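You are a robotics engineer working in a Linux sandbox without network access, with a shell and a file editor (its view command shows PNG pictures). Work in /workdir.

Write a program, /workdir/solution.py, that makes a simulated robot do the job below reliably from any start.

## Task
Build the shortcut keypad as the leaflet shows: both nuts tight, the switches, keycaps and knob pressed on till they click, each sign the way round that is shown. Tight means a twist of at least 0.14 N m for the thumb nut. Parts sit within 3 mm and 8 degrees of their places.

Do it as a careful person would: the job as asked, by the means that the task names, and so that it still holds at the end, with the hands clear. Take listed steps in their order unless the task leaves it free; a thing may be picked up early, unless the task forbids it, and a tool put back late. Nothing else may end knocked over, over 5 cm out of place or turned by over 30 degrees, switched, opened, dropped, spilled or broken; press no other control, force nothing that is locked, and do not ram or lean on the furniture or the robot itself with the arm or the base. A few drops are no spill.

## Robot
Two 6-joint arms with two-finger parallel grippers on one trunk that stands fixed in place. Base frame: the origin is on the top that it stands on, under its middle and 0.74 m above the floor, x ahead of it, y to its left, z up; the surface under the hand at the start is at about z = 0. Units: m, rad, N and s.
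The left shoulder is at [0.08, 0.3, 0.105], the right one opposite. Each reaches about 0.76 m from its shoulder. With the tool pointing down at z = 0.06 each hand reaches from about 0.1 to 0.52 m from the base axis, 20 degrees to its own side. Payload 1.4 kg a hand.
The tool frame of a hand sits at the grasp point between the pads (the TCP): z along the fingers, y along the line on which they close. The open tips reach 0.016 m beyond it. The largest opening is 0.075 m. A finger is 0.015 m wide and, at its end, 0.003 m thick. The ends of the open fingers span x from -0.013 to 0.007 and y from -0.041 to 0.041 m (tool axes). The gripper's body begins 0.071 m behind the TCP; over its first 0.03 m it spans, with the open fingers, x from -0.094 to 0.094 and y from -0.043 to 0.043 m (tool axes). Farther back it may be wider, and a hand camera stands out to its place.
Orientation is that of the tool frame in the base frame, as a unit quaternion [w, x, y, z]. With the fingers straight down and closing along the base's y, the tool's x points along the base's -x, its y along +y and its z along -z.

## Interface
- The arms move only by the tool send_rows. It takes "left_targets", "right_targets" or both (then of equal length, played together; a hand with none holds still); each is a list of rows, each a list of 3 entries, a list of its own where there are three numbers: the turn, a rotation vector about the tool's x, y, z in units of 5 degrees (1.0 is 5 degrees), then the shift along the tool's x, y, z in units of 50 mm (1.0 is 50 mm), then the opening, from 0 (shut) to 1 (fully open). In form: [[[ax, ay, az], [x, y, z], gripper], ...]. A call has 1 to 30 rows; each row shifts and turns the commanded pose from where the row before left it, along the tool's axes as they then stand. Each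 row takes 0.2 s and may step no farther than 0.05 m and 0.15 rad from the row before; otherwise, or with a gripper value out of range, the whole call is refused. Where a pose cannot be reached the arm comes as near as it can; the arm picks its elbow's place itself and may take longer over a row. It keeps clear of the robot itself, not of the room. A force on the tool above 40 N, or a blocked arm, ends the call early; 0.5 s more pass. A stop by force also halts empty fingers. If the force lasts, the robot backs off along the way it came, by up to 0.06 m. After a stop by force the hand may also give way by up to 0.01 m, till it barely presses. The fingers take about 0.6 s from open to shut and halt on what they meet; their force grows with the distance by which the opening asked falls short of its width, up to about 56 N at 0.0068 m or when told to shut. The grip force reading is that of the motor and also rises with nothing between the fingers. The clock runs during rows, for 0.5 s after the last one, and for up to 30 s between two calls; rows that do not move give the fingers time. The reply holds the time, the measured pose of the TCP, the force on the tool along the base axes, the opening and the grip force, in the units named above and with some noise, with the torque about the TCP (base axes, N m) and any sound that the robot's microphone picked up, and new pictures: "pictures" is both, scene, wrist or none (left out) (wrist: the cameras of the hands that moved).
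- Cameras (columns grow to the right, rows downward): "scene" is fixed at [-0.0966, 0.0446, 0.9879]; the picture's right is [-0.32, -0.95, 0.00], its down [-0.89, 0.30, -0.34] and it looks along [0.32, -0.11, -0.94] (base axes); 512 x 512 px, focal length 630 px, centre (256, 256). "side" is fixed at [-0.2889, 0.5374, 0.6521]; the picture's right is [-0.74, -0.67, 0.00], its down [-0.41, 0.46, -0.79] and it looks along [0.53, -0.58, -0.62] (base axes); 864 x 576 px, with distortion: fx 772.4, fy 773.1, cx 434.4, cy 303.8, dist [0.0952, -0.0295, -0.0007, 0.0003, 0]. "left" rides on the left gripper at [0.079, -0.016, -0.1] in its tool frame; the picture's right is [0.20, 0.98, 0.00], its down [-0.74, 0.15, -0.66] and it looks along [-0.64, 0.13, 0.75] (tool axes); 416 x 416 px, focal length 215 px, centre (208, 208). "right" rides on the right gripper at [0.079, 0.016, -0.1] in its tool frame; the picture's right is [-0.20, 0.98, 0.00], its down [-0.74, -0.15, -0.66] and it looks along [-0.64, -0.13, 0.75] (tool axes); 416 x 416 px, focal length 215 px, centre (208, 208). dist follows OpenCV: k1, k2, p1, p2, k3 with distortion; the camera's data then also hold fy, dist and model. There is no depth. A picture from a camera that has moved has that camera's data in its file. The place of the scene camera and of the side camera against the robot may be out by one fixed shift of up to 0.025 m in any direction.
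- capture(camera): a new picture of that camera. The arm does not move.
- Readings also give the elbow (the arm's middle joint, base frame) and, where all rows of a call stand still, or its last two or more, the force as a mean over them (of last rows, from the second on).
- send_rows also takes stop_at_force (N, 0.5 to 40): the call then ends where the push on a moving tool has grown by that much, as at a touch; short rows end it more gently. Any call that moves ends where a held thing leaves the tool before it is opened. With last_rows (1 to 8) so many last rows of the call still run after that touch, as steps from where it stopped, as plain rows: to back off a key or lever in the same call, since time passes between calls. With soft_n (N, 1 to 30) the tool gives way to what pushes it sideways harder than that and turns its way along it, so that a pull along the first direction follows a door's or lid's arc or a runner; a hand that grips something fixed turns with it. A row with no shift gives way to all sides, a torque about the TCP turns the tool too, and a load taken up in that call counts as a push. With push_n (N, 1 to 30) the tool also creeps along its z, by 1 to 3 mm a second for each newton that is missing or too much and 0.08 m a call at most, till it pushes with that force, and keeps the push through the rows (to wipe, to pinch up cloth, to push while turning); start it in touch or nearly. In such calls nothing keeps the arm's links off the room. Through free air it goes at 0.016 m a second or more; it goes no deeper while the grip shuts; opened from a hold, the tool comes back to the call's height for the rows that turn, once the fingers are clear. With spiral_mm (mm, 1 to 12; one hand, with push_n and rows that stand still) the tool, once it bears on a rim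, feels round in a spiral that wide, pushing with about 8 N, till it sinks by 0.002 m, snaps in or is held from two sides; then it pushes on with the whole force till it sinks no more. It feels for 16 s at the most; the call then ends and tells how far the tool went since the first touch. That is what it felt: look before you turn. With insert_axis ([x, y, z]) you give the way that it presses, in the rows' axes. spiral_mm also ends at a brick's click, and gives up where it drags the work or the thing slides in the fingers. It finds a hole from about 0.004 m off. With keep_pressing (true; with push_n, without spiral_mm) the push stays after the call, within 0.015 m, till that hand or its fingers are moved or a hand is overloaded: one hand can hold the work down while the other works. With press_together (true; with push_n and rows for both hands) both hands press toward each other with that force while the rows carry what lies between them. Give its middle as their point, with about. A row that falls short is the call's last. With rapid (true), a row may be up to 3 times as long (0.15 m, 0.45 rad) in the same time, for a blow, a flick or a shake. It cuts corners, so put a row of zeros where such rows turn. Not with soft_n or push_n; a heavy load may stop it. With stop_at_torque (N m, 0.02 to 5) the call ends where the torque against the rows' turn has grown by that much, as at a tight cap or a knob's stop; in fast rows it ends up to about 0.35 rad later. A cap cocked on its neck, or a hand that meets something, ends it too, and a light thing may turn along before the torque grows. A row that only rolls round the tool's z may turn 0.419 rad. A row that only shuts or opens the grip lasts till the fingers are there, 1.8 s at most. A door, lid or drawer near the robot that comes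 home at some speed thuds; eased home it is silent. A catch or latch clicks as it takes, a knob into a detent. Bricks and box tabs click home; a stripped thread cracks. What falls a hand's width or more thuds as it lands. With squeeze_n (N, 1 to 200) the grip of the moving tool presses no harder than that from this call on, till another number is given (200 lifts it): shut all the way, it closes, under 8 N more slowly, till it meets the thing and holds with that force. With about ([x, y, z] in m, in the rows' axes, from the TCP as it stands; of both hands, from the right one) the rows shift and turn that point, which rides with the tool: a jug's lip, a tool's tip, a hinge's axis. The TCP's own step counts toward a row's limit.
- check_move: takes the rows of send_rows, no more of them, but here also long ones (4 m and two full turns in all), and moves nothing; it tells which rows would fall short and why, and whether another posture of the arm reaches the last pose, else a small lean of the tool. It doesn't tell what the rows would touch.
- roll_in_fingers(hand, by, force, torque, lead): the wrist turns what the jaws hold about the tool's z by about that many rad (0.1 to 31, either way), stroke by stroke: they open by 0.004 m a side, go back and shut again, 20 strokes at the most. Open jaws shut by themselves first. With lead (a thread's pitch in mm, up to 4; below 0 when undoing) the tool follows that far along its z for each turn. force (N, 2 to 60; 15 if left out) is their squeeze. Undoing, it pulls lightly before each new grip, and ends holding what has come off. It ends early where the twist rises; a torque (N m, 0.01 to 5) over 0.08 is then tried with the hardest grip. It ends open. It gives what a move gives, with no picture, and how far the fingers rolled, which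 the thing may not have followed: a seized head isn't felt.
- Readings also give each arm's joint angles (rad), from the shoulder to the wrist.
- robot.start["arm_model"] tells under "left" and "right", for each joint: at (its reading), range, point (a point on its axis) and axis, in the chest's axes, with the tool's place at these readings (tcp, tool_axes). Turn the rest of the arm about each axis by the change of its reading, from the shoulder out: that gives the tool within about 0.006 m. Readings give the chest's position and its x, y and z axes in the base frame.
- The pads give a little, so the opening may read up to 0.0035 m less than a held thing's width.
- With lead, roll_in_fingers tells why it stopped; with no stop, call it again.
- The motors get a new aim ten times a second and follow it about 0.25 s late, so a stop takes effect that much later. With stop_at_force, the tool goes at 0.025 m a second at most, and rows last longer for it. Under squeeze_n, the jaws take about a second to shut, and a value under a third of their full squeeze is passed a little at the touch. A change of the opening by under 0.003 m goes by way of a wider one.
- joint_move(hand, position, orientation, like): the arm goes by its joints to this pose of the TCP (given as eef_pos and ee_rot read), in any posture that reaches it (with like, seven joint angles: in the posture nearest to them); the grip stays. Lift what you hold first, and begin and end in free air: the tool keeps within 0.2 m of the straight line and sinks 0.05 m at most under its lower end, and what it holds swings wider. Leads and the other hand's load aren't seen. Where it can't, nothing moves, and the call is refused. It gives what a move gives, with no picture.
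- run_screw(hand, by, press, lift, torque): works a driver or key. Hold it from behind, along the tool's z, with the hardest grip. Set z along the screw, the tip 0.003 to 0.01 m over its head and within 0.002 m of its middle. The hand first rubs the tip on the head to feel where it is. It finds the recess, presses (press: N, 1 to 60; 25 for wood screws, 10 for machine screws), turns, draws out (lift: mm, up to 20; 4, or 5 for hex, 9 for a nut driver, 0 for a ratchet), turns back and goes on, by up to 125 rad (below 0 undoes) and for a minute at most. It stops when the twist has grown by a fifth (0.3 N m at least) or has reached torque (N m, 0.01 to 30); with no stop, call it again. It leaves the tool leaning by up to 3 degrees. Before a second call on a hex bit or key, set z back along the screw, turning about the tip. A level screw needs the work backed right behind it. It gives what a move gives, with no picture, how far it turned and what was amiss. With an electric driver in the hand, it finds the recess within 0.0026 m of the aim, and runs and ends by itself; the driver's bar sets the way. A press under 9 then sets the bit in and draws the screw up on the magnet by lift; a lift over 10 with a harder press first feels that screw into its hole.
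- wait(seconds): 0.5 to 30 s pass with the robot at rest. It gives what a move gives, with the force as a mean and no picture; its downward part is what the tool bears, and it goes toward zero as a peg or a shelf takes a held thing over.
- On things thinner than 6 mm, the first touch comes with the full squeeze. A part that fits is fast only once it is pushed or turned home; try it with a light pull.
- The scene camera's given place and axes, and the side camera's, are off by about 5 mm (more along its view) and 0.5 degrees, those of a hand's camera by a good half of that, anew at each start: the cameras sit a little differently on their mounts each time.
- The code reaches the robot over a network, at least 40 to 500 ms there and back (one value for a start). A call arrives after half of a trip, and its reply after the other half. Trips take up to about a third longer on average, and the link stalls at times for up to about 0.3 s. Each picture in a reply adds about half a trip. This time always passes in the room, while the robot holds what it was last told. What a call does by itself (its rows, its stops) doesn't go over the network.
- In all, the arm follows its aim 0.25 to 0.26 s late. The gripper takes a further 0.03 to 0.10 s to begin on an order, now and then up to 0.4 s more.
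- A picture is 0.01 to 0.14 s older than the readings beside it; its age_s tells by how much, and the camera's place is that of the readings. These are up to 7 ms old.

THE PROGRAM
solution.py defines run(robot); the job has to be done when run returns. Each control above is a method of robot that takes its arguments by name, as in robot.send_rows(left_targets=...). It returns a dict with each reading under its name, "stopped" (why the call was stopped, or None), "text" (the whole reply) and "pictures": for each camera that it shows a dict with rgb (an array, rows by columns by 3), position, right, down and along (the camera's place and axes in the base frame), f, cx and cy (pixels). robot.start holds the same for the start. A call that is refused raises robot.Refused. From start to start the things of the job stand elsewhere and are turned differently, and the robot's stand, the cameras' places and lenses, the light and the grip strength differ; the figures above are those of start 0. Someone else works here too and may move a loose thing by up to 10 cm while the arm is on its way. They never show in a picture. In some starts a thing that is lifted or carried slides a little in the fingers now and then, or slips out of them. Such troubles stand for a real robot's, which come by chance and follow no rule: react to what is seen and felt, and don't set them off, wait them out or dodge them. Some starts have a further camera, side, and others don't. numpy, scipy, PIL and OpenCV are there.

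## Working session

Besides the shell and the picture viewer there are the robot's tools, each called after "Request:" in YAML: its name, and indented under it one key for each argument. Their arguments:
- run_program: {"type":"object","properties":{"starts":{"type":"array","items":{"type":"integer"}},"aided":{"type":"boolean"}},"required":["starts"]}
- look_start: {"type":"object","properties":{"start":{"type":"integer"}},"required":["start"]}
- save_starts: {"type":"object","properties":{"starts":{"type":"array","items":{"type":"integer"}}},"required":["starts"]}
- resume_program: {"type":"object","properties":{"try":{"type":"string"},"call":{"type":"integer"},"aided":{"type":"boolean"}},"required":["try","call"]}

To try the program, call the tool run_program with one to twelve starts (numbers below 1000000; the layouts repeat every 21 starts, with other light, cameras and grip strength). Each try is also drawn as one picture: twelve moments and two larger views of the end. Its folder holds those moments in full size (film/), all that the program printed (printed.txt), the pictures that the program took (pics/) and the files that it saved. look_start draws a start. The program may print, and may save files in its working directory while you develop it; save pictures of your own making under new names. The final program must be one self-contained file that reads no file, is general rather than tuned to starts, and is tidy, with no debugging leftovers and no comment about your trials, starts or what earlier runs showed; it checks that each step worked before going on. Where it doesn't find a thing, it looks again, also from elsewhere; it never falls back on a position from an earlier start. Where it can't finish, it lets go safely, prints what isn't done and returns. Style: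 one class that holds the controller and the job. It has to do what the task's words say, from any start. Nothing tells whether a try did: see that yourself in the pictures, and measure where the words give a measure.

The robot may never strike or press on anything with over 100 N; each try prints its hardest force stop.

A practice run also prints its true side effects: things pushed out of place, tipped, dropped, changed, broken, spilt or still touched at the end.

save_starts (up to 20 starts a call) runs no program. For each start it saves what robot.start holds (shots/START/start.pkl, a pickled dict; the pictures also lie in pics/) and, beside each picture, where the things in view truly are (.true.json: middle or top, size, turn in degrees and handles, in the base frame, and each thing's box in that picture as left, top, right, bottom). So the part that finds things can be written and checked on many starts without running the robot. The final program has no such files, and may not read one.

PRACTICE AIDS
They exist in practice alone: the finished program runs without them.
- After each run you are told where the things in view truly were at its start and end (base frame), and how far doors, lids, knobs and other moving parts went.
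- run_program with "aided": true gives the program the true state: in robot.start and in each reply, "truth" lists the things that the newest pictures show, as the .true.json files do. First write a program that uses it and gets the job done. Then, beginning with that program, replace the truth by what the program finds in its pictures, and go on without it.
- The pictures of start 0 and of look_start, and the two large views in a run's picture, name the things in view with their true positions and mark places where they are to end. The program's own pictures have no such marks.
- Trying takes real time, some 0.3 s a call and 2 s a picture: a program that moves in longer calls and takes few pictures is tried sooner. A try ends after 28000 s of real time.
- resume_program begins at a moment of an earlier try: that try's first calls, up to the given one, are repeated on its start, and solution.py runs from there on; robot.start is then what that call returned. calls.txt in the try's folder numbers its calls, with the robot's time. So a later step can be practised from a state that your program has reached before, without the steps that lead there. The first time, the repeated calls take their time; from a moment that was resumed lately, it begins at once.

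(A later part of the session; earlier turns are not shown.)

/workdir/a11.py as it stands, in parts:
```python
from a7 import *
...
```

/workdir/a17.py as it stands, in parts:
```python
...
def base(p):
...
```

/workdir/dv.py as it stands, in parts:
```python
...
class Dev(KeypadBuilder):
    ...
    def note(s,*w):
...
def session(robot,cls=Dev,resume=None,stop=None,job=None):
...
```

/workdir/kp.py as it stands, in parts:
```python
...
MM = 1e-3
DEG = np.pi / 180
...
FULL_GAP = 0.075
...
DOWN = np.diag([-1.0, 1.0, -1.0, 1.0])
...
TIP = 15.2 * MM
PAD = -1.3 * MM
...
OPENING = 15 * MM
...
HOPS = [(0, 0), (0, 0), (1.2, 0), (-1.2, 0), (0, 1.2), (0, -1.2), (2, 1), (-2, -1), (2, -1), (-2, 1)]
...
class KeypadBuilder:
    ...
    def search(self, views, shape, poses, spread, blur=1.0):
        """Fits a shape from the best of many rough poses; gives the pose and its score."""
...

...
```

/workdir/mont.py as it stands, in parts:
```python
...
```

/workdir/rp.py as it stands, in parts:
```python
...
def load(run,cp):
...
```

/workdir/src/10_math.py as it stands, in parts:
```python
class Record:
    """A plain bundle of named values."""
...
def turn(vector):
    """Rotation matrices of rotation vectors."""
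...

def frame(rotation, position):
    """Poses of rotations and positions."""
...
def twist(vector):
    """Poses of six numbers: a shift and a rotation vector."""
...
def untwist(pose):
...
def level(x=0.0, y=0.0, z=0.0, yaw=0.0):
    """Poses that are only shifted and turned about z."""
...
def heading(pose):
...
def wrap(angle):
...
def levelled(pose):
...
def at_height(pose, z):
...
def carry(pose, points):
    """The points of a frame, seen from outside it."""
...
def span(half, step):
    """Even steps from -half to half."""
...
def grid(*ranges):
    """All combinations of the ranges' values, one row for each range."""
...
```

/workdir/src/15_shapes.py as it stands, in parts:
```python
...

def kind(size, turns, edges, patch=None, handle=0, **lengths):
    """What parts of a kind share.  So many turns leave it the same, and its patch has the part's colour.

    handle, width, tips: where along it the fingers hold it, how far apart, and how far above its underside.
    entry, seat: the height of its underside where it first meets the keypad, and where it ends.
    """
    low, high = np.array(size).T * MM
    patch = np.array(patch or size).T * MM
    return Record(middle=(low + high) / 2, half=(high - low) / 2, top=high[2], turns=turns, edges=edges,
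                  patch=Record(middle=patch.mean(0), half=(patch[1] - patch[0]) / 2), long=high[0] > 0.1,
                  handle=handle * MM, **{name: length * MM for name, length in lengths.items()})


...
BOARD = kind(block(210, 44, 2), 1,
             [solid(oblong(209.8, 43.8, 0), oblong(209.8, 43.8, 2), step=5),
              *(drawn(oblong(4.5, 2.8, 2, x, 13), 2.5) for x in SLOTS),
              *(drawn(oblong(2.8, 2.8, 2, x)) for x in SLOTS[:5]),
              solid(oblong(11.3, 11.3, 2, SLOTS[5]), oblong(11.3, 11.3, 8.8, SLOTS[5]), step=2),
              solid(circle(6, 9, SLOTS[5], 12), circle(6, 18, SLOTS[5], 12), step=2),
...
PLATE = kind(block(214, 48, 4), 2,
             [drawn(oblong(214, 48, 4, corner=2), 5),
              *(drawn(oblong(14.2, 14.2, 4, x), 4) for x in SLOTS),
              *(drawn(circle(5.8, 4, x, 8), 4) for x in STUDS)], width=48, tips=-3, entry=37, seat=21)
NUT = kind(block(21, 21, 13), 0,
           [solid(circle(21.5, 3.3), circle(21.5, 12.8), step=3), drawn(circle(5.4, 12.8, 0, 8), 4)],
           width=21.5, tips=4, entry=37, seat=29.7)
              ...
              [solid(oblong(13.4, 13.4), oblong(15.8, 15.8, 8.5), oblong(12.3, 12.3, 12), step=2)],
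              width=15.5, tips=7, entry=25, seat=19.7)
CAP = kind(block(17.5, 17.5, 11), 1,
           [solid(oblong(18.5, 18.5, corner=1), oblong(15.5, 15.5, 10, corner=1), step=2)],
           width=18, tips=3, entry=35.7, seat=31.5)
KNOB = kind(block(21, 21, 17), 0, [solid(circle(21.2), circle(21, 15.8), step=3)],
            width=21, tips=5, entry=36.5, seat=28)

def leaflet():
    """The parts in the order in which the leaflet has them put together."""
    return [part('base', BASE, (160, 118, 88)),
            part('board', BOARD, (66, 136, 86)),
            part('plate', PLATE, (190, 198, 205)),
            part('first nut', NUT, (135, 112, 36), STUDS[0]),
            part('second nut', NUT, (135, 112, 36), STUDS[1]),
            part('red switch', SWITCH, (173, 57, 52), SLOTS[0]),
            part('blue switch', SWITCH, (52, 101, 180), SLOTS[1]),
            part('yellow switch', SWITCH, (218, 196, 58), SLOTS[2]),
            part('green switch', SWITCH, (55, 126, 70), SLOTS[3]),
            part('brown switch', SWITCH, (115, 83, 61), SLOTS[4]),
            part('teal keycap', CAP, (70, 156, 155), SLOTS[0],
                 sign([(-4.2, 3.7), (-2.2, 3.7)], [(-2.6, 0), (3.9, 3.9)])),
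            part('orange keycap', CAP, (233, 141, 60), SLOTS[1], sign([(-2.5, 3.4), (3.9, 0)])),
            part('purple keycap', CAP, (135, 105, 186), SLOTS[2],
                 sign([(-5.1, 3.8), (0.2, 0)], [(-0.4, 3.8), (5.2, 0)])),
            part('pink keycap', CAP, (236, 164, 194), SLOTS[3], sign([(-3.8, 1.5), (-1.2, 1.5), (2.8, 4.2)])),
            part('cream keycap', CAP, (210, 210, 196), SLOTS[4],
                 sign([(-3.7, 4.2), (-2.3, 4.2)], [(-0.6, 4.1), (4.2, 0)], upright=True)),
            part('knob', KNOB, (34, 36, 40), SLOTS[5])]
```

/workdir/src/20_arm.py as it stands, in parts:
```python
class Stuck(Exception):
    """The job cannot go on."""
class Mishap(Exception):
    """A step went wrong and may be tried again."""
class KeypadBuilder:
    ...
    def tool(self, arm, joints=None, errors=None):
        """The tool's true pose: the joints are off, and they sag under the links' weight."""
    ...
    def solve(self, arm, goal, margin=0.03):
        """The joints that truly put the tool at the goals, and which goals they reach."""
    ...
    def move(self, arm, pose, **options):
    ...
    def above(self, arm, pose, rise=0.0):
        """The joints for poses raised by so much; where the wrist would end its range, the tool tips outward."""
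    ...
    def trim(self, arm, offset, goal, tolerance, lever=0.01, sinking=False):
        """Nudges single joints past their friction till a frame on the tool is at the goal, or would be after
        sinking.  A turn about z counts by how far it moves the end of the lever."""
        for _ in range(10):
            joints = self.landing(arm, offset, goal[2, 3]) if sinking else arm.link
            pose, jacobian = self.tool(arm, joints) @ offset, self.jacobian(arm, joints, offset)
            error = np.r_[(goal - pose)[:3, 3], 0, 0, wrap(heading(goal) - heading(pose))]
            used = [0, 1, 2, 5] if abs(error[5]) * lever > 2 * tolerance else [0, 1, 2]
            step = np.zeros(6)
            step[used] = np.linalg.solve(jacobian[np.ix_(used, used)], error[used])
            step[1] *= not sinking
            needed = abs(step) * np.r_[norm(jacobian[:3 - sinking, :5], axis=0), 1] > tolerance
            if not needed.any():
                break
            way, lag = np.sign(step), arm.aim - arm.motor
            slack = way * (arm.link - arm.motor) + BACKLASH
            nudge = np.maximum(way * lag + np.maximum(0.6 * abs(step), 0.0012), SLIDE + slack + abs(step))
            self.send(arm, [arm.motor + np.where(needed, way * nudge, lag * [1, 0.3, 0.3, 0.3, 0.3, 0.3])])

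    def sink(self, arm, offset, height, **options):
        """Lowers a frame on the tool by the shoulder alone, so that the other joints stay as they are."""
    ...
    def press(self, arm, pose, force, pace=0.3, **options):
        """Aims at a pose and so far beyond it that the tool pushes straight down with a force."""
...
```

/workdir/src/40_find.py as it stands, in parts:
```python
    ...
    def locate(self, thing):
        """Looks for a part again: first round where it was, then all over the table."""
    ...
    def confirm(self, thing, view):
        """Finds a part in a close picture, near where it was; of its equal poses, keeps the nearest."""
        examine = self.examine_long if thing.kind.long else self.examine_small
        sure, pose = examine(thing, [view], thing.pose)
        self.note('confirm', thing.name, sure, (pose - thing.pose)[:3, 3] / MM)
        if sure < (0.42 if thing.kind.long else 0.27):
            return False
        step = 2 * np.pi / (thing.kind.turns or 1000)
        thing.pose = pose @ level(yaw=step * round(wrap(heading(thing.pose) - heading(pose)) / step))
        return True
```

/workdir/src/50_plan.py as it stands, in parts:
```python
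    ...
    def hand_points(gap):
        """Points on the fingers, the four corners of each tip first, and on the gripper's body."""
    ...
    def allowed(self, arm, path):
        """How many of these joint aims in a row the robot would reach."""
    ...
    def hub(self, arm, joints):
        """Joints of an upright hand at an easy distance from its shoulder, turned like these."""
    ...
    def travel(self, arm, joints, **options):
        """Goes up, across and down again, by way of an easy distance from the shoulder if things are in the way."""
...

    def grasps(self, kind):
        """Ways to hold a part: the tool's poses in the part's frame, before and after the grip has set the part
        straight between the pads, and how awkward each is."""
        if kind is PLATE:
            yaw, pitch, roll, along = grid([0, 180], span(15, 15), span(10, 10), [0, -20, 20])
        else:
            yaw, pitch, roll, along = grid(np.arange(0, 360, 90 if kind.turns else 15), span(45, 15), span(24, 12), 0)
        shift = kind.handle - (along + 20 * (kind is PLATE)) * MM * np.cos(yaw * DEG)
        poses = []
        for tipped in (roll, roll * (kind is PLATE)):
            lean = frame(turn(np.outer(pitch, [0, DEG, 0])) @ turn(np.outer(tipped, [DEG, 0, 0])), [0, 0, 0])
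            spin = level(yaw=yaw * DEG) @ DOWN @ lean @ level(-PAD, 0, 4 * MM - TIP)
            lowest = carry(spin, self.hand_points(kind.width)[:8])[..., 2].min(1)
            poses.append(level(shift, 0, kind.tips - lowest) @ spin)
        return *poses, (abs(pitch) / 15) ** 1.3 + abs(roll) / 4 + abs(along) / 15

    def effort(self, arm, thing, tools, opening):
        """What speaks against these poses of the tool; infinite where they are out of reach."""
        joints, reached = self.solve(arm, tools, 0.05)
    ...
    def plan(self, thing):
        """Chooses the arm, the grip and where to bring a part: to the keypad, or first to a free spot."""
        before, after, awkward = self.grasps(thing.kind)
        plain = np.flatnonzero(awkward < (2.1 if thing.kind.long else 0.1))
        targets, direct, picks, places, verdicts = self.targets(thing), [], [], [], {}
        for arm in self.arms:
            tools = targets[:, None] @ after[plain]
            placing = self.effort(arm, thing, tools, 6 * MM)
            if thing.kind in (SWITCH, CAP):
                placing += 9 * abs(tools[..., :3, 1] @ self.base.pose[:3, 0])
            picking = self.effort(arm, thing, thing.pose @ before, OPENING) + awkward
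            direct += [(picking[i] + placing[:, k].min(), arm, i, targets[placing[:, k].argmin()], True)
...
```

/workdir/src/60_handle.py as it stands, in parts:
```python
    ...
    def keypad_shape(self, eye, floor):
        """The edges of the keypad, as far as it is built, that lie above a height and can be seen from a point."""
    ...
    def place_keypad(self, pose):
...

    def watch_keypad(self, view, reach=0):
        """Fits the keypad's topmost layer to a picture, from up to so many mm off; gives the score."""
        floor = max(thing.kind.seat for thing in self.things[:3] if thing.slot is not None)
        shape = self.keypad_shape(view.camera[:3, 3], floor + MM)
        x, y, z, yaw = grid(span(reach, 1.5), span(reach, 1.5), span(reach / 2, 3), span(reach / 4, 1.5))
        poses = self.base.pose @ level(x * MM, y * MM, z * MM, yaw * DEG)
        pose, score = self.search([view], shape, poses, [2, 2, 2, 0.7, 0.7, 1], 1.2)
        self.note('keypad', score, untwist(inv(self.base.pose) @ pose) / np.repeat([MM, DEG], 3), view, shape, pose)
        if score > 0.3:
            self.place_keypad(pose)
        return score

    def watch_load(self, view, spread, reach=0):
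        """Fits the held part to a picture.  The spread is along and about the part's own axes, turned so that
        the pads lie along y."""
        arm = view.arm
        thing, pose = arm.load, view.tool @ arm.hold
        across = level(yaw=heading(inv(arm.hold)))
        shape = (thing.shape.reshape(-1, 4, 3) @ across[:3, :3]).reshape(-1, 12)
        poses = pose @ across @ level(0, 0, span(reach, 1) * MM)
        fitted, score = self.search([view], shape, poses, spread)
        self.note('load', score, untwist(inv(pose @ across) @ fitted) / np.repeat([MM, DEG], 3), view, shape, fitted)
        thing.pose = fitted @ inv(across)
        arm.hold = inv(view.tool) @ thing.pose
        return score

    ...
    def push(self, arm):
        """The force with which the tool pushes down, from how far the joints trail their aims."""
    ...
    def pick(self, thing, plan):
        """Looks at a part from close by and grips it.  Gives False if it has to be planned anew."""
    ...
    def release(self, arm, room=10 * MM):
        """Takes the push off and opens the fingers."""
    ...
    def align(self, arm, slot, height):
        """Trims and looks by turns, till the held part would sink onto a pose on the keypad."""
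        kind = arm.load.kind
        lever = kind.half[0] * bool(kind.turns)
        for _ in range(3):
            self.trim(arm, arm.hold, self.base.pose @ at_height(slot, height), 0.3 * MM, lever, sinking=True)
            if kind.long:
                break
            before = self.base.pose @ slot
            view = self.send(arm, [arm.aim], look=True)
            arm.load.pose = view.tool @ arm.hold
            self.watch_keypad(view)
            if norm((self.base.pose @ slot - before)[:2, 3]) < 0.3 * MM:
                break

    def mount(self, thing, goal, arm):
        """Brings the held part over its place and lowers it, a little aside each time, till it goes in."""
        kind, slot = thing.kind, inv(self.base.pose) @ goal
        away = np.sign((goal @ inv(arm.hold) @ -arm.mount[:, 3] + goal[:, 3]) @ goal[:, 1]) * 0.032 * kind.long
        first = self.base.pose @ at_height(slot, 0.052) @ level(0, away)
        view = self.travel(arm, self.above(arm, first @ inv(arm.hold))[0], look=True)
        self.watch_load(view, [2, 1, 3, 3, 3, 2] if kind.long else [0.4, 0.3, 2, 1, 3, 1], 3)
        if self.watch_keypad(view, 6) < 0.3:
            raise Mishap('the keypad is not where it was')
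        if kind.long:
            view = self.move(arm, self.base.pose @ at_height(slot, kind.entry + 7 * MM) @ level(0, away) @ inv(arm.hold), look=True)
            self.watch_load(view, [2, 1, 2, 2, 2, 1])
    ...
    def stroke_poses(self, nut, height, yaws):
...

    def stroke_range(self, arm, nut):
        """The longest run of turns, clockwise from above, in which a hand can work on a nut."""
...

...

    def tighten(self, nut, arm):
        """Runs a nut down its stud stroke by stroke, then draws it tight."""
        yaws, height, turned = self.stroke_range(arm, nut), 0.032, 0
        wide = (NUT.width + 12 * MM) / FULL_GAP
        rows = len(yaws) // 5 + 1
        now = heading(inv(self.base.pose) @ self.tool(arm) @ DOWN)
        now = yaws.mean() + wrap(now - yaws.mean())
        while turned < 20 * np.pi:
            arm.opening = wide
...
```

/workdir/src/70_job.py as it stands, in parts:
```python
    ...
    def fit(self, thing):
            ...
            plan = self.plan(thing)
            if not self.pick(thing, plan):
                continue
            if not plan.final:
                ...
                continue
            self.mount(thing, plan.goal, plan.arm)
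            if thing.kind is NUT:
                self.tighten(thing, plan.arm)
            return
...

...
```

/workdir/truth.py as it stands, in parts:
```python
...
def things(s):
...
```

View /workdir/view/a.png

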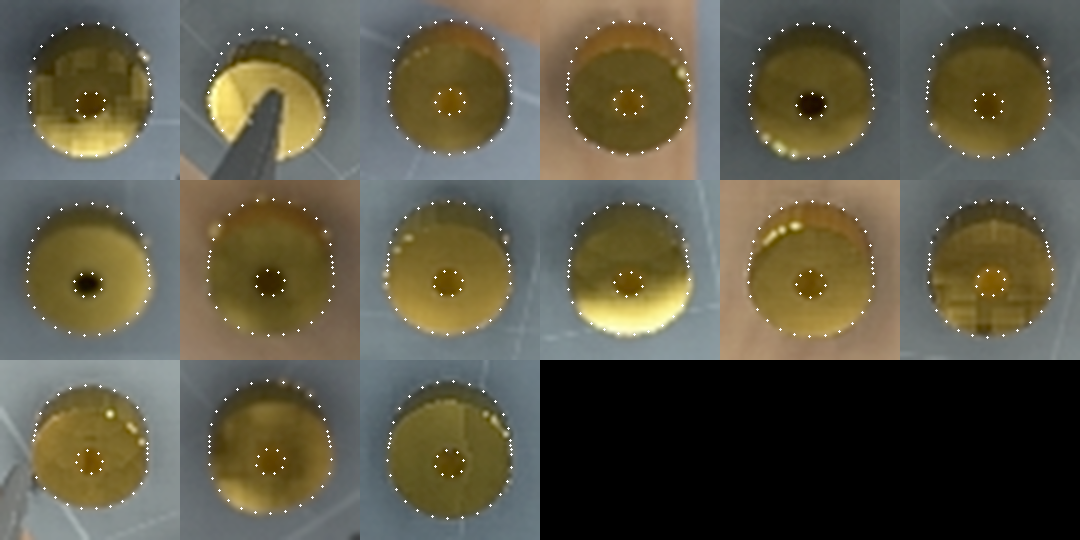

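```bash
cd /workdir; sed -i 's/^C=\[.*\];ims/C=[(115,96,32),(100,84,28),(85,72,24)];ims/' a25.py; python3 a25.py 2>&1 | grep -v Warn
```

```text
63   32/19 [0.81]  21/20 [0.91]  10/20 [0.95]
64   29/18 [0.98]  22/18 [0.92]  12/17 [0.84]
65   36/15 [0.86, 0.77]  31/14 [0.95, 0.9]  21/13 [0.99, 0.97]
66   51/26 [0.73, 0.72]  51/25 [0.88, 0.87]  47/23 [0.97, 0.97]
67   46/22 [1.0, 0.79]  35/21 [1.0, 0.92]  21/19 [1.0, 0.98]
68   41/19 [0.99, 0.85]  35/18 [1.0, 0.94]  23/15 [1.0, 0.99]
69   28/14 []  26/12 []  14/10 []
70   34/34 []  23/24 []  12/13 []
71   34/24 [0.99]  28/25 [0.99]  19/25 [1.0]
72   44/13 [0.92, 0.99]  41/10 [0.97, 1.0]  29/8 [0.99, 1.0]
73   29/23 [0.88]  27/22 [0.96]  22/18 [0.99]
74   26/19 [0.87]  14/19 [0.96]  7/19 [1.0]
75   38/22 []  30/22 []  17/22 []
```

```bash
cd /workdir; cat > ed.py <<'E'
def sub(f,a,b):
    f='/workdir/src/'+f;s=open(f).read(); assert s.count(a)==1,(f,s.count(a),a); open(f,'w').write(s.replace(a,b))
def method(f,name,new):
    """replace a method (with its decorator) by new text"""
    import re
    f='/workdir/src/'+f;s=open(f).read();m=re.search(r'(    @staticmethod\n)?    def %s\(.*?\n(?=\n    (def |@|# ---)|\n\ndef |\Z)'%name,s,re.S);assert m,name
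    open(f,'w').write(s[:m.start()]+(new.strip('\n')+'\n' if new else '')+s[m.end()+(not new):])
E
python3 - <<'E'
from ed import *
s=open('src/15_shapes.py').read().replace('(135, 112, 36)','(122, 102, 33)');open('src/15_shapes.py','w').write(s)
sub('40_find.py',"if sure < (0.42 if thing.kind.long else 0.27):","if sure < (0.26 if thing.kind.long else 0.18):")
sub('40_find.py',"(pose - thing.pose)[:3, 3] / MM)","(pose - thing.pose)[:3, 3] / MM, view, thing.shape, pose)")
sub('20_arm.py',"""        for _ in range(3):
            excess = np.clip(joints[..., 3:4] - arm.limits[3, 1] + 0.04, 0, 0.3)
            if not excess.any():
                break
            pose = frame(turn(across * excess) @""","""        for _ in range(6):
            excess = np.clip(joints[..., 3:4] - arm.limits[3, 1] + 0.05, 0, 0.3)
            if excess.max() < 0.015:
                break
            pose = frame(turn(across * excess) @""")
sub('20_arm.py',"""            if not needed.any():
                break
""","""            self.note('  trim', error[[0, 1, 2, 5]] / MM, step / MM, (arm.aim - arm.motor) / MM)
            if not needed.any():
                break
""")
method('50_plan.py','grasps','''
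    def grasps(self, kind):
        """Ways to hold a part: the tool's poses in the part's frame, before and after the grip has set the part
        straight between the pads, and how awkward each is."""
        if kind is PLATE:
            yaw, pitch, roll, along = grid([0, 180], span(30, 15), span(18, 6), [0, -20, 20])
        else:
            yaw, pitch, roll, along = grid(np.arange(0, 360, 90 if kind.turns else 15), span(45, 15), span(24, 12), 0)
        shift = kind.handle - (along + 20 * (kind is PLATE)) * MM * np.cos(yaw * DEG)
        poses = []
        for tipped in (roll, roll * (kind is PLATE)):
            lean = frame(turn(np.outer(pitch, [0, DEG, 0])) @ turn(np.outer(tipped, [DEG, 0, 0])), [0, 0, 0])
            spin = level(yaw=yaw * DEG) @ DOWN @ lean @ level(-PAD, 0, 4 * MM - TIP)
            tips = carry(spin, self.hand_points(kind.width)[:8])[..., 2].reshape(-1, 4, 2).min(1)
            poses.append(level(shift, 0, kind.tips - (tips.max(1) if kind is PLATE else tips.min(1))) @ spin)
        blind = (kind is BOARD) * (yaw != 180)
        return *poses, (abs(pitch) / 15) ** 1.3 + abs(roll) / 4 + abs(along) / 15 + blind
''')
sub('50_plan.py',"plain = np.flatnonzero(awkward < (2.1 if thing.kind.long else 0.1))","plain = np.flatnonzero(awkward < {BOARD: 2.1, PLATE: 7}.get(thing.kind, 0.1))")
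method('60_handle.py','watch_keypad','''
    def watch_keypad(self, view, reach=0, spread=(2, 2, 2, 0.6, 0.6, 1)):
        """Fits the keypad's topmost layer to a picture, from up to so many mm off; gives whether it is there."""
        floor = max(thing.kind.seat for thing in self.things[:3] if thing.slot is not None)
        shape = self.keypad_shape(view.camera[:3, 3], floor + MM)
        x, y, z, yaw = grid(span(reach, 1.5), span(reach, 1.5), span(reach / 2, 3), span(reach / 4, 1.5))
        poses = (levelled(self.base.pose) if reach else self.base.pose) @ level(x * MM, y * MM, z * MM, yaw * DEG)
        pose, score = self.search([view], shape, poses, spread, 1.2)
        self.note('keypad', score, untwist(inv(self.base.pose) @ pose) / np.repeat([MM, DEG], 3), view, shape, pose)
        if score > 0.22:
            self.place_keypad(pose)
        return score > 0.22

    def visit_keypad(self, arm, tool):
        """Goes to a pose over the keypad, given in the keypad's frame, and measures the keypad from there."""
        for _ in range(3):
            view = self.travel(arm, self.above(arm, self.base.pose @ tool)[0], look=True)
            if arm.load:
                self.watch_load(view, 3)
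            if self.watch_keypad(view, 7.5):
                return view
            whole = Record(**{**vars(self.base), 'shape': self.keypad_shape(self.base.pose[:3, 3] + [0, 0, 0.3], 0)})
            if not self.locate(whole):
                break
            self.place_keypad(whole.pose)
        raise Stuck('the keypad is nowhere to be seen')
''')
method('60_handle.py','watch_load','''
    def watch_load(self, view, reach=0, spread=None):
        """Fits the held part to a picture.  The spread is along and about the part's own axes, turned so that
        the pads lie along y."""
        arm = view.arm
        thing, pose = arm.load, view.tool @ arm.hold
        spread = spread or ([2, 1, 3, 3, 3, 2] if thing.kind.long else [0.4, 0.3, 2, 1, 3, 1])
        across = level(yaw=heading(inv(arm.hold)))
        shape = (thing.shape.reshape(-1, 4, 3) @ across[:3, :3]).reshape(-1, 12)
        z, pitch = grid(span(reach, 1), span(2 * reach, 2))
        poses = pose @ across @ twist(np.outer(z, [0, 0, MM, 0, 0, 0]) + np.outer(pitch * thing.kind.long, [0, 0, 0, 0, DEG, 0]))
        fitted, score = self.search([view], shape, poses, spread)
        self.note('load', score, untwist(inv(pose @ across) @ fitted) / np.repeat([MM, DEG], 3), view, shape, fitted)
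        thing.pose = fitted @ inv(across)
        arm.hold = inv(view.tool) @ thing.pose
        return score
''')
method('60_handle.py','mount','''
    def lower(self, arm, slot):
        """Lowers the held part in steps, for as long as it follows; gives whether it has gone in."""
        kind = arm.load.kind
        end = kind.seat + kind.latch
        for count, height in enumerate(np.linspace(kind.entry, end, int((kind.entry - end) / (5 * MM)) + 1)[1:]):
            if count:
                self.press(arm, self.base.pose @ at_height(now, height) @ inv(arm.hold), 1)
            else:
                self.sink(arm, arm.hold, (self.base.pose @ at_height(slot, height - MM))[2, 3])
            now = inv(self.base.pose) @ self.tool(arm) @ arm.hold
            self.note('sunk', height / MM, untwist(inv(at_height(slot, height)) @ now) / np.repeat([MM, DEG], 3), self.push(arm), self.sounds)
            if now[2, 3] > height + 2.7 * MM:
                return False
        return True

    def mount(self, thing, goal, arm):
        """Brings the held part over its place and lowers it, a little aside each time, till it goes in."""
        kind, slot = thing.kind, inv(self.base.pose) @ goal
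        clear = kind.entry + (9 if kind.long else 5) * MM
        first = at_height(slot, 0.052) @ inv(arm.hold)
        if kind.long:
            self.watch_load(self.travel(arm, self.above(arm, self.base.pose @ first)[0], look=True), 3)
        else:
            self.visit_keypad(arm, first)
        for x, y in HOPS:
            aim = slot @ level(x * MM, y * MM)
            self.move(arm, self.base.pose @ at_height(aim, clear) @ inv(arm.hold))
            self.align(arm, aim, kind.entry)
            if self.lower(arm, aim):
                break
            now = inv(self.base.pose) @ self.tool(arm) @ arm.hold
            view = self.move(arm, self.base.pose @ at_height(now, clear) @ inv(arm.hold), look=True, pace=0.3)
            self.watch_load(view, 3)
            self.watch_keypad(view, spread=[1, 1, 0.1, 0.05, 0.05, 0.3])
        else:
            raise Mishap('the %s does not go in' % thing.name)
        now = inv(self.base.pose) @ self.tool(arm) @ arm.hold
        self.press(arm, self.base.pose @ at_height(now, kind.seat) @ inv(arm.hold), kind.force)
        now = inv(self.base.pose) @ self.tool(arm) @ arm.hold
        self.note('pressed', untwist(inv(slot) @ now) / np.repeat([MM, DEG], 3), self.push(arm), self.sounds)
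        self.move(arm, self.tool(arm), free=False)
        now = inv(self.base.pose) @ self.tool(arm) @ arm.hold
        self.note('eased', untwist(inv(slot) @ now) / np.repeat([MM, DEG], 3), self.push(arm), self.sounds)
        self.release(arm)
        thing.slot, thing.pose = slot, self.base.pose @ slot
''')
sub('15_shapes.py',"handle=0, **lengths):","handle=0, latch=0, force=3, **lengths):")
sub('15_shapes.py',"handle=handle * MM, **","handle=handle * MM, latch=latch * MM, force=force,\n                  **")
sub('15_shapes.py',"entry=25, seat=19.7)","entry=25, seat=19.7, force=15)")
sub('15_shapes.py',"entry=35.7, seat=31.5)","entry=35.7, seat=31.5, force=15)")
sub('15_shapes.py',"entry=36.5, seat=28)","entry=36.5, seat=28, force=15)")
sub('60_handle.py',"int((kind.entry - end) / (5 * MM)) + 1)","round((kind.entry - end) / (6 * MM)) + 1)")
method('60_handle.py','stroke_range','''
    def stroke_range(self, nut):
        """The arm with the longest run of turns, clockwise from above, in which it can work on a nut."""
        yaws, options = -np.arange(72) * 5 * DEG, []
        tools = self.stroke_poses(nut, 0.028, yaws)
        for arm in self.arms:
            joints, efforts = self.solve(arm, tools)[0], self.effort(arm, nut, tools, OPENING)
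            for count, start in itertools.product((35, 28, 21, 14), range(0, 72, 2)):
                window = (start + np.arange(count)) % 72
                if abs(np.diff(joints[window, 5])).max() < 1:
                    cost = efforts[window].max() + 150 / count + (arm is not self.busy)
                    options.append((cost, arm, joints[window[::3]], yaws[start] + yaws[:count]))
        for cost, arm, path, window in sorted(options, key=lambda option: option[0]):
            path = np.vstack([np.linspace(arm.aim, self.hub(arm, path[0]), 4)[1:], path])
            if cost < np.inf and self.allowed(arm, path) == len(path):
                self.note('window', arm.name, len(window), cost)
                return arm, window
        raise Stuck('no hand can turn the %s' % nut.name)
''')
sub('60_handle.py','''    def tighten(self, nut, arm):
        """Runs a nut down its stud stroke by stroke, then draws it tight."""
        yaws, height, turned = self.stroke_range(arm, nut), 0.032, 0
        wide = (NUT.width + 12 * MM) / FULL_GAP
        rows = len(yaws) // 5 + 1
        now = heading(inv(self.base.pose) @ self.tool(arm) @ DOWN)
        now = yaws.mean() + wrap(now - yaws.mean())
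''','''    def tighten(self, nut):
        """Runs a nut down its stud stroke by stroke, then draws it tight."""
        (arm, yaws), height, turned = self.stroke_range(nut), 0.032, 0
        arm.opening = wide = (NUT.width + 12 * MM) / FULL_GAP
        rows, now = len(yaws) // 5 + 1, yaws.mean()
        self.visit_keypad(arm, inv(self.base.pose) @ self.stroke_poses(nut, 0.055, now))
        self.move(arm, self.stroke_poses(nut, 0.047, now))
        self.trim(arm, np.eye(4), self.stroke_poses(nut, 0.047, now), 1.5 * MM, 0)
        self.move(arm, self.stroke_poses(nut, height, now))
''')
sub('70_job.py',"self.tighten(thing, plan.arm)","self.tighten(thing)")
sub('70_job.py',"""            if not self.pick(thing, plan):
""","""            slot = inv(self.base.pose) @ plan.goal
            if plan.final and thing.kind.long:
                plan.arm.opening = 1.0
                self.watch_keypad(self.visit_keypad(plan.arm, at_height(slot, 0.052) @ inv(plan.hold)))
            if not self.pick(thing, plan):
""")
sub('70_job.py',"self.mount(thing, plan.goal, plan.arm)","self.mount(thing, slot, plan.arm)")
sub('60_handle.py',"def mount(self, thing, goal, arm):","def mount(self, thing, slot, arm):")
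sub('60_handle.py',"kind, slot = thing.kind, inv(self.base.pose) @ goal\n","kind = thing.kind\n")
E
./mk.sh; cat > solution.py <<'E'
import sys; sys.path.insert(0,'/workdir')
from dv import *
def run(robot): session(robot,stop='yellow switch')
E
cat > lv.sh <<'E'
#!/bin/sh
# lv.sh run [grep -v pattern]
for r in runs/$1; do echo "== $r"; grep -v -E "trim|^ |${2:-xxx}" $r/log.txt | sed 's/-0\.0/0/g; s/ 0\.0\b/ 0/g' | cut -c1-130; done
E
chmod +x lv.sh
```

```text
(no output)
```

Request:
run_program:
  starts: [63,64,66,74]
  aided: true

```text
start 63: the program ran to its end; ended at 402 s after 289 calls; force stops 0; side effects: none; picture: runs/039_start63/film.png
truly, at the start (base frame, m): keypad base middle [0.202, -0.019, 0.019], turned -92.0 degrees; circuit board middle [0.297, -0.05, 0.019], turned -90.0 degrees; switch plate middle [0.371, -0.051, 0.012], turned -85.0 degrees; thumb nut middle [0.233, 0.14, 0.007], turned -83.0 degrees; thumb nut middle [0.014, 0.071, 0.007], turned 162.0 degrees; red key switch middle [0.007, 0.189, 0.008], turned -52.0 degrees; blue key switch middle [0.358, 0.239, 0.008], turned 14.0 degrees; yellow key switch middle [0.068, 0.091, 0.008], turned -13.0 degrees; green key switch middle [0.037, 0.137, 0.008], turned -5.0 degrees; brown key switch middle [0.084, 0.023, 0.008], turned -74.0 degrees; teal keycap middle [0.093, -0.043, 0.006], turned 22.0 degrees; orange keycap middle [0.052, -0.096, 0.006], turned -179.0 degrees; purple keycap middle [0.203, -0.235, 0.006], turned 2.0 degrees; pink keycap middle [0.155, -0.318, 0.006], turned 169.0 degrees; cream keycap middle [0.202, -0.295, 0.006], turned 50.0 degrees; knurled knob middle [0.401, -0.263, 0.009], turned 60.0 degrees
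truly, at the end (base frame, m): keypad base middle [0.202, -0.018, 0.019], turned -93.0 degrees; circuit board middle [0.209, -0.019, 0.027], turned -93.0 degrees; switch plate middle [0.209, -0.019, 0.023], turned -93.0 degrees; thumb nut middle [0.213, 0.076, 0.032], turned -92.0 degrees; thumb nut middle [0.014, 0.071, 0.007], turned 162.0 degrees; red key switch middle [0.007, 0.189, 0.008], turned -52.0 degrees; blue key switch middle [0.358, 0.239, 0.008], turned 14.0 degrees; yellow key switch middle [0.068, 0.091, 0.008], turned -13.0 degrees; green key switch middle [0.037, 0.137, 0.008], turned -5.0 degrees; brown key switch middle [0.084, 0.023, 0.008], turned -74.0 degrees; teal keycap middle [0.093, -0.043, 0.006], turned 22.0 degrees; orange keycap middle [0.052, -0.096, 0.006], turned -179.0 degrees; purple keycap middle [0.203, -0.235, 0.006], turned 2.0 degrees; cream keycap middle [0.202, -0.295, 0.006], turned 50.0 degrees; knurled knob middle [0.401, -0.263, 0.009], turned 60.0 degrees; new tweeter middle [0.25, 0.64, 0.018], turned -90.0 degrees
EXC Mishap('the fingers missed the second nut')
cpu 80

start 64: the program ran to its end; ended at 267 s after 153 calls; force stops 0; side effects: kp board is still touched; picture: runs/039_start64/film.png
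truly, at the start (base frame, m): keypad base middle [0.118, -0.071, 0.019], turned 93.0 degrees; circuit board middle [0.346, -0.059, 0.019], turned -87.0 degrees; switch plate middle [0.435, -0.059, 0.012], turned -91.0 degrees; thumb nut middle [0.439, 0.083, 0.007], turned -23.0 degrees; thumb nut middle [0.153, 0.262, 0.007], turned 134.0 degrees; red key switch middle [0.228, 0.185, 0.008], turned -138.0 degrees; blue key switch middle [0.187, -0.191, 0.008], turned -149.0 degrees; yellow key switch middle [0.242, -0.004, 0.008], turned 76.0 degrees; green key switch middle [0.333, 0.195, 0.008], turned -159.0 degrees; brown key switch middle [0.384, 0.224, 0.008], turned 126.0 degrees; teal keycap middle [0.031, -0.102, 0.006], turned 130.0 degrees; orange keycap middle [0.441, -0.281, 0.006], turned 76.0 degrees; purple keycap middle [0.195, -0.046, 0.006], turned 128.0 degrees; pink keycap middle [0.242, -0.353, 0.006], turned 48.0 degrees; cream keycap middle [0.286, -0.296, 0.006], turned -52.0 degrees; knurled knob middle [0.227, -0.131, 0.009], turned 48.0 degrees
truly, at the end (base frame, m): keypad base middle [0.118, -0.071, 0.019], turned 93.0 degrees; circuit board middle [0.11, -0.072, 0.041], turned 93.0 degrees; switch plate middle [0.435, -0.059, 0.012], turned -91.0 degrees; thumb nut middle [0.439, 0.083, 0.007], turned -23.0 degrees; thumb nut middle [0.153, 0.262, 0.007], turned 134.0 degrees; red key switch middle [0.228, 0.185, 0.008], turned -138.0 degrees; blue key switch middle [0.187, -0.191, 0.008], turned -149.0 degrees; yellow key switch middle [0.242, -0.004, 0.008], turned 76.0 degrees; green key switch middle [0.333, 0.195, 0.008], turned -159.0 degrees; brown key switch middle [0.384, 0.224, 0.008], turned 126.0 degrees; teal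 keycap middle [0.031, -0.102, 0.006], turned 130.0 degrees; orange keycap middle [0.441, -0.281, 0.006], turned 76.0 degrees; purple keycap middle [0.195, -0.046, 0.006], turned 128.0 degrees; pink keycap middle [0.242, -0.353, 0.006], turned 48.0 degrees; cream keycap middle [0.286, -0.296, 0.006], turned -52.0 degrees; knurled knob middle [0.227, -0.131, 0.009], turned 48.0 degrees
EXC Mishap('the board does not go in')
cpu 69

start 66: the program ran to its end; ended at 204 s after 127 calls; force stops 0; side effects: kp board is still touched; picture: runs/039_start66/film.png
truly, at the start (base frame, m): keypad base middle [0.215, -0.013, 0.019], turned -87.0 degrees; circuit board middle [0.343, 0.266, 0.009], turned 151.0 degrees; switch plate middle [0.399, -0.056, 0.012], turned -88.0 degrees; thumb nut middle [0.297, 0.13, 0.007], turned -127.0 degrees; thumb nut middle [0.247, 0.15, 0.007], turned -113.0 degrees; red key switch middle [0.347, 0.103, 0.008], turned 162.0 degrees; blue key switch middle [0.14, -0.02, 0.008], turned 60.0 degrees; yellow key switch middle [-0.004, 0.209, 0.008], turned -40.0 degrees; green key switch middle [0.285, 0.035, 0.008], turned -79.0 degrees; brown key switch middle [0.158, 0.153, 0.008], turned 165.0 degrees; teal keycap middle [0.36, -0.271, 0.006], turned -172.0 degrees; orange keycap middle [0.285, 0.07, 0.006], turned 109.0 degrees; purple keycap middle [0.121, -0.098, 0.006], turned 162.0 degrees; pink keycap middle [0.04, -0.077, 0.006], turned 85.0 degrees; cream keycap middle [0.248, -0.26, 0.006], turned -138.0 degrees; knurled knob middle [0.15, -0.26, 0.009], turned 16.0 degrees
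truly, at the end (base frame, m): keypad base middle [0.215, -0.013, 0.019], turned -87.0 degrees; circuit board middle [0.219, -0.011, 0.047], turned -87.0 degrees; switch plate middle [0.399, -0.056, 0.012], turned -88.0 degrees; thumb nut middle [0.297, 0.13, 0.007], turned -127.0 degrees; thumb nut middle [0.247, 0.15, 0.007], turned -113.0 degrees; red key switch middle [0.347, 0.103, 0.008], turned 162.0 degrees; blue key switch middle [0.14, -0.02, 0.008], turned 60.0 degrees; yellow key switch middle [-0.004, 0.209, 0.008], turned -40.0 degrees; green key switch middle [0.285, 0.035, 0.008], turned -79.0 degrees; brown key switch middle [0.158, 0.153, 0.008], turned 165.0 degrees; teal keycap middle [0.36, -0.271, 0.006], turned -172.0 degrees; orange keycap middle [0.285, 0.07, 0.006], turned 109.0 degrees; purple keycap middle [0.121, -0.098, 0.006], turned 162.0 degrees; pink keycap middle [0.04, -0.077, 0.006], turned 85.0 degrees; cream keycap middle [0.248, -0.26, 0.006], turned -138.0 degrees; knurled knob middle [0.15, -0.26, 0.009], turned 16.0 degrees
EXC Mishap('the board does not go in')
cpu 70

start 74: the program ran to its end; ended at 198 s after 90 calls; force stops 0; side effects: none; picture: runs/039_start74/film.png
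truly, at the start (base frame, m): keypad base middle [0.232, -0.081, 0.019], turned -77.0 degrees; circuit board middle [0.352, -0.102, 0.019], turned -95.0 degrees; switch plate middle [0.455, -0.108, 0.01], turned -85.0 degrees; thumb nut middle [0.045, 0.073, 0.007], turned 32.0 degrees; thumb nut middle [0.341, 0.089, 0.007], turned -116.0 degrees; red key switch middle [0.234, -0.259, 0.008], turned -53.0 degrees; blue key switch middle [0.417, 0.141, 0.008], turned -136.0 degrees; yellow key switch middle [0.312, 0.141, 0.008], turned -30.0 degrees; green key switch middle [0.104, 0.176, 0.008], turned -142.0 degrees; brown key switch middle [0.16, 0.108, 0.008], turned 77.0 degrees; teal keycap middle [0.137, -0.035, 0.006], turned 95.0 degrees; orange keycap middle [0.26, -0.38, 0.006], turned 161.0 degrees; purple keycap middle [0.139, -0.246, 0.006], turned -72.0 degrees; pink keycap middle [0.289, -0.229, 0.006], turned 1.0 degrees; cream keycap middle [0.397, -0.317, 0.006], turned -53.0 degrees; knurled knob middle [0.116, -0.15, 0.009], turned -84.0 degrees
truly, at the end (base frame, m): keypad base middle [0.232, -0.081, 0.019], turned -77.0 degrees; circuit board middle [0.238, -0.08, 0.027], turned -77.0 degrees; switch plate middle [0.362, -0.035, 0.013], turned 13.0 degrees; thumb nut middle [0.045, 0.073, 0.007], turned 32.0 degrees; thumb nut middle [0.341, 0.089, 0.007], turned -116.0 degrees; red key switch middle [0.234, -0.259, 0.008], turned -53.0 degrees; blue key switch middle [0.417, 0.141, 0.008], turned -136.0 degrees; yellow key switch middle [0.312, 0.141, 0.008], turned -30.0 degrees; green key switch middle [0.104, 0.176, 0.008], turned -142.0 degrees; brown key switch middle [0.16, 0.108, 0.008], turned 77.0 degrees; teal keycap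 middle [0.137, -0.035, 0.006], turned 95.0 degrees; orange keycap middle [0.26, -0.38, 0.006], turned 161.0 degrees; purple keycap middle [0.139, -0.246, 0.006], turned -72.0 degrees; pink keycap middle [0.289, -0.229, 0.006], turned 1.0 degrees; cream keycap middle [0.397, -0.317, 0.006], turned -53.0 degrees; knurled knob middle [0.116, -0.15, 0.009], turned -84.0 degrees
EXC Mishap('the plate slipped out of the fingers')
cpu 69
```

```bash
cd /workdir; ./lv.sh 039_start63 'checkp' | cut -c1-110; ./lv.sh 039_start64 'checkp' | head -24;  ./lv.sh 039_start66 'checkp' | head -20; ./lv.sh 039_start74 checkp | tail -9
```

```text
== runs/039_start63
32 70s plan board right True 0.36 0.00 2 [209.9 -7.7]
34 106s keypad 0.43 [1.1 -0.8 -1.6 0.6 0.4 0.1] #0
34 106s keypad 0.43 [0 0 -0.1 0.1 0.1 0] #1
36 109s confirm board 0.43 [-0.7 -1.6 -0.9] #2
45 117s before 0.43 [0.3 -0.1 -0.1 0.1 0.2 0] #3
46 119s gap 10.9
48 122s load 0.30 [0.1 -0.1 0.9 1.4 0.5 -0.1] #4
57 130s sunk 30.7 [0.5 -0.4 2.8 -0.3 -2.4 0.3] 2.2 []
58 131s load 0.31 [-0.2 0.1 -0.6 -1.4 0.2 0] #5
58 131s keypad 0.38 [0.9 -1.0 0 0 0 0.1] #6
68 140s sunk 30.7 [0.7 0.3 1.3 -1.3 -2.5 -0.1] 1.5 []
69 140s sunk 24.3 [-0.4 0.5 0 -1.2 -2.2 -0.1] 2.4 []
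70 141s sunk 18.0 [-0.3 0.6 0.4 -1.3 -2.3 -0.1] 3.6 []
71 142s pressed [-0.4 0.2 -2.5 -1.4 -2.3 -0.1] 2.2 []
72 143s eased [0.2 0.3 -2.6 -1.3 -2.4 -0.1] 0.16 []
76 144s plan plate right True 2.6 0.00 3 [207.8 -9.8]
78 147s keypad 0.48 [-1.0 0.4 -0.3 -0.8 0 -0.3] #7
78 147s keypad 0.48 [0 0 0 0.1 0 0] #8
80 151s confirm plate 0.59 [0.2 -1.1 0.1] #9
87 157s before 0.68 [-0.5 0.7 0.2 0.4 0 0.1] #10
88 159s gap 48.0
90 162s load 0.60 [0.4 -0.4 0.7 -2.5 -0.3 0.7] #11
93 165s sunk 31.7 [-1.4 0.1 -0.2 1.1 1.7 0] 0.98 []
94 166s sunk 26.3 [-0.4 -0.2 -0.8 1.1 1.6 -0.1] 2.2 []
95 167s sunk 21.0 [-0.6 -0.2 0 1.2 1.8 -0.1] 3.2 []
96 168s pressed [-0.5 0.2 -0.5 1.3 1.8 0] 3.8 []
97 169s eased [-0.7 -0.3 -0.2 1.1 1.8 0] 0.04 []
116 170s plan first nut right True 0.43 0.00 18 [210.7 86.0]
118 178s confirm first nut 0.26 [-0.3 6.5 -0.2] #12
121 182s table -0.57 10.3
129 189s before 0.38 [0.1 -0.5 -0.1 0 0 0.3] #13
130 190s gap 19.7
132 193s load 0.31 [-0.1 0 -0.3 0 -1.2 0] #14
132 193s keypad 0.52 [-1.9 0.3 0 0.1 0.4 -0.1] #15
141 202s keypad 0.51 [0.1 0.3 0.4 -0.3 0 -0.1] #16
152 211s keypad 0.51 [0 -0.3 0 -0.1 0 0.1] #17
154 213s keypad 0.51 [0 0.2 0 0.2 0.1 0] #18
155 214s sunk 29.7 [-1.1 -1.3 1.1 -1.1 1.3 0.1] 1.1 []
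156 215s pressed [-0.5 -1.4 -0.1 -1.2 1.1 0.1] 5.0 []
157 216s eased [-1.4 -1.1 0.1 -1.1 1.4 0.1] 0.13 []
159 217s window right 35 6.4
161 222s keypad 0.47 [0.8 0.7 -0.7 0.5 -0.8 0] #19
167 233s stroke 169.7 20.0 [1.5 -0.8 5.0] 3.0 None
171 240s stroke 339.2 21.3 [0.7 -0.8 4.8] -1.0 None
175 249s stroke 508.8 21.6 [2.1 -0.7 1.7] 6.0 None
179 257s stroke 678.4 21.5 [0.9 -0.6 3.4] 6.0 None
183 266s stroke 847.9 20.9 [1.2 -0.4 3.1] 8.0 None
187 274s stroke 1017.2 21.6 [2.2 -0.5 1.5] 3.0 None
191 283s stroke 1186.4 21.3 [-0.2 -0.3 1.0] 5.0 None
195 291s stroke 1355.6 20.9 [2.0 0 1.5] 1.0 None
199 300s stroke 1524.8 21.5 [2.1 -0.3 1.1] 2.0 None
203 308s stroke 1693.8 21.0 [1.8 -0.3 1.3] 3.0 None
207 316s stroke 1862.9 20.9 [2.5 -0.2 1.4] 5.0 None
211 324s stroke 2032.1 21.1 [1.6 -0.2 2.1] 3.0 None
215 333s stroke 2201.4 21.0 [2.3 -0.2 1.6] 10.0 None
219 339s stroke 2227.1 21.0 [0.0 0 2.1] -10.0 stopped in row 3 (right hand): the torque grew by the amount ask
223 348s draw 42.7 18.0 None
227 356s stroke 2396.1 21.2 [0.0 0.1 -0.6] 14.0 None
231 363s stroke 2402.2 21.0 [1.2 0.1 -0.1] -9.0 stopped in row 2 (right hand): the torque grew by the amount a
235 371s draw 19.4 0.00 stopped in row 11 (right hand): the torque grew by the amount asked; the commanded pos
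266 372s plan second nut right False 9.1 3.0 30 [280.0 -140.0]
268 382s confirm second nut 0.43 [-3.6 2.9 0] #20
280 392s table 36.8 26.9
287 398s before 0.25 [-1.4 -3.7 0 0 0 -0.1] #21
288 400s gap 0.00
Traceback (most recent call last):
kp.Mishap: the fingers missed the second nut
== runs/039_start64
32 80s plan board right True 1.8 1.0 2 [121.0 -73.0]
34 117s keypad 0.37 [2.4 -1.0 -5.0 1.4 -1.0 -0.8] #0
34 117s keypad 0.36 [-0.2 -0.3 -1.0 0.8 -0.9 0.5] #1
36 124s confirm board 0.48 [-0.5 0.1 0.6] #2
45 135s before 0.46 [0.4 -0.4 -0.2 -0.2 -0.4 0.1] #3
46 137s gap 10.8
48 144s load 0.49 [0.6 0.1 0 0 -0.4 -0.1] #4
55 152s sunk 30.7 [0.3 -0.1 10.1 0 1.9 -0.2] 5.0 []
56 154s load 0.49 [0 0.1 0.7 0.5 0 0.1] #5
56 154s keypad 0.43 [0 0.5 0 0 0 0.1] #6
67 166s sunk 30.7 [-2.9 -0.3 2.6 0.5 3.7 0] 2.0 []
68 167s sunk 24.3 [-1.8 -0.6 1.5 0.5 3.2 -0.1] 3.5 []
69 168s sunk 18.0 [-1.8 -0.3 6.6 0.6 3.0 -0.1] 7.4 []
70 170s load 0.49 [0 0 -0.5 0.7 0.5 -0.1] #7
70 170s keypad 0.45 [0 -0.1 -0.1 0 0 0.5] #8
81 182s sunk 30.7 [-3.2 -0.1 4.7 0.3 3.6 -0.1] 2.9 []
82 184s load 0.48 [0.1 -0.3 1.8 0.2 -1.3 -0.2] #9
82 184s keypad 0.46 [0.0 0.3 0 0 0 -0.5] #10
94 197s sunk 30.7 [-1.2 -0.5 2.4 0.5 3.7 0] 1.8 []
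95 198s sunk 24.3 [-0.7 -0.6 5.0 0.5 3.6 -0.1] 6.6 []
96 200s load 0.48 [0.1 0.3 4.1 -0.1 -3.8 0.3] #11
96 200s keypad 0.46 [0 0 0 0 0 -0.1] #12
100 205s sunk 30.7 [1.5 -0.5 11.4 0.6 1.9 -0.5] 8.1 []
== runs/039_start66
32 69s plan board left True 1.3 1.0 2 [219.6 -12.5]
35 107s keypad 0.41 [1.4 -3.7 -6.7 0.2 -0.3 0.3] #0
35 107s keypad 0.41 [0.0 0 0.1 0.2 0 0] #1
38 116s confirm board 0.32 [0.2 -0.4 -0.6] #2
45 122s before 0.43 [0 0.4 0.1 0.1 0.1 -0.1] #3
46 124s gap 11.0
49 133s load 0.50 [-0.7 0.1 0.6 0.3 0.4 -0.2] #4
56 139s sunk 30.7 [1.4 0.7 11.2 -0.9 0.5 0.2] 3.8 []
57 140s load 0.50 [0.1 0 0.3 0.4 -0.1 -0.1] #5
57 140s keypad 0.46 [0.3 -0.5 0 0 0 0] #6
60 143s sunk 30.7 [0.1 0.4 11.3 -0.6 0.8 0] 2.8 []
61 144s load 0.50 [0.0 0 0.1 0.1 -0.1 0] #7
61 144s keypad 0.49 [-0.5 0.2 0 0 0 0.1] #8
65 148s sunk 30.7 [1.7 0.4 11.4 -0.3 0.8 -0.1] 3.9 []
66 149s load 0.50 [0.0 0 0 0 0 0] #9
66 149s keypad 0.43 [0.4 -0.2 0 0 0 -0.1] #10
73 155s sunk 30.7 [0.8 0.3 11.3 -0.2 0.7 0] 3.4 []
74 156s load 0.49 [0.0 0 0.2 0.2 0 0] #11
74 156s keypad 0.48 [0.2 0.3 0 0 0 0] #12
66 160s eased [0.7 -1.4 -1.1 -2.8 -1.5 0.4] 0.05 []
69 162s plan plate right True 7.3 2.5 3 [243.4 -74.8]
71 166s keypad 0.49 [2.1 -0.9 1.1 1.0 -0.7 0.3] #7
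71 166s keypad 0.49 [0.0 0.1 0 0.2 0 0] #8
73 174s confirm plate 0.75 [0.3 -1.4 1.0] #9
87 190s before 0.71 [1.0 0.2 -1.4 0.4 0.4 0.2] #10
88 192s gap 47.7
Traceback (most recent call last):
kp.Mishap: the plate slipped out of the fingers
```

```bash
cd /workdir; python3 vf.py 039_start63:1,20+039_start64:1+039_start66:1+039_start74:1,10 2 1.7
```

```text
(no output)
```

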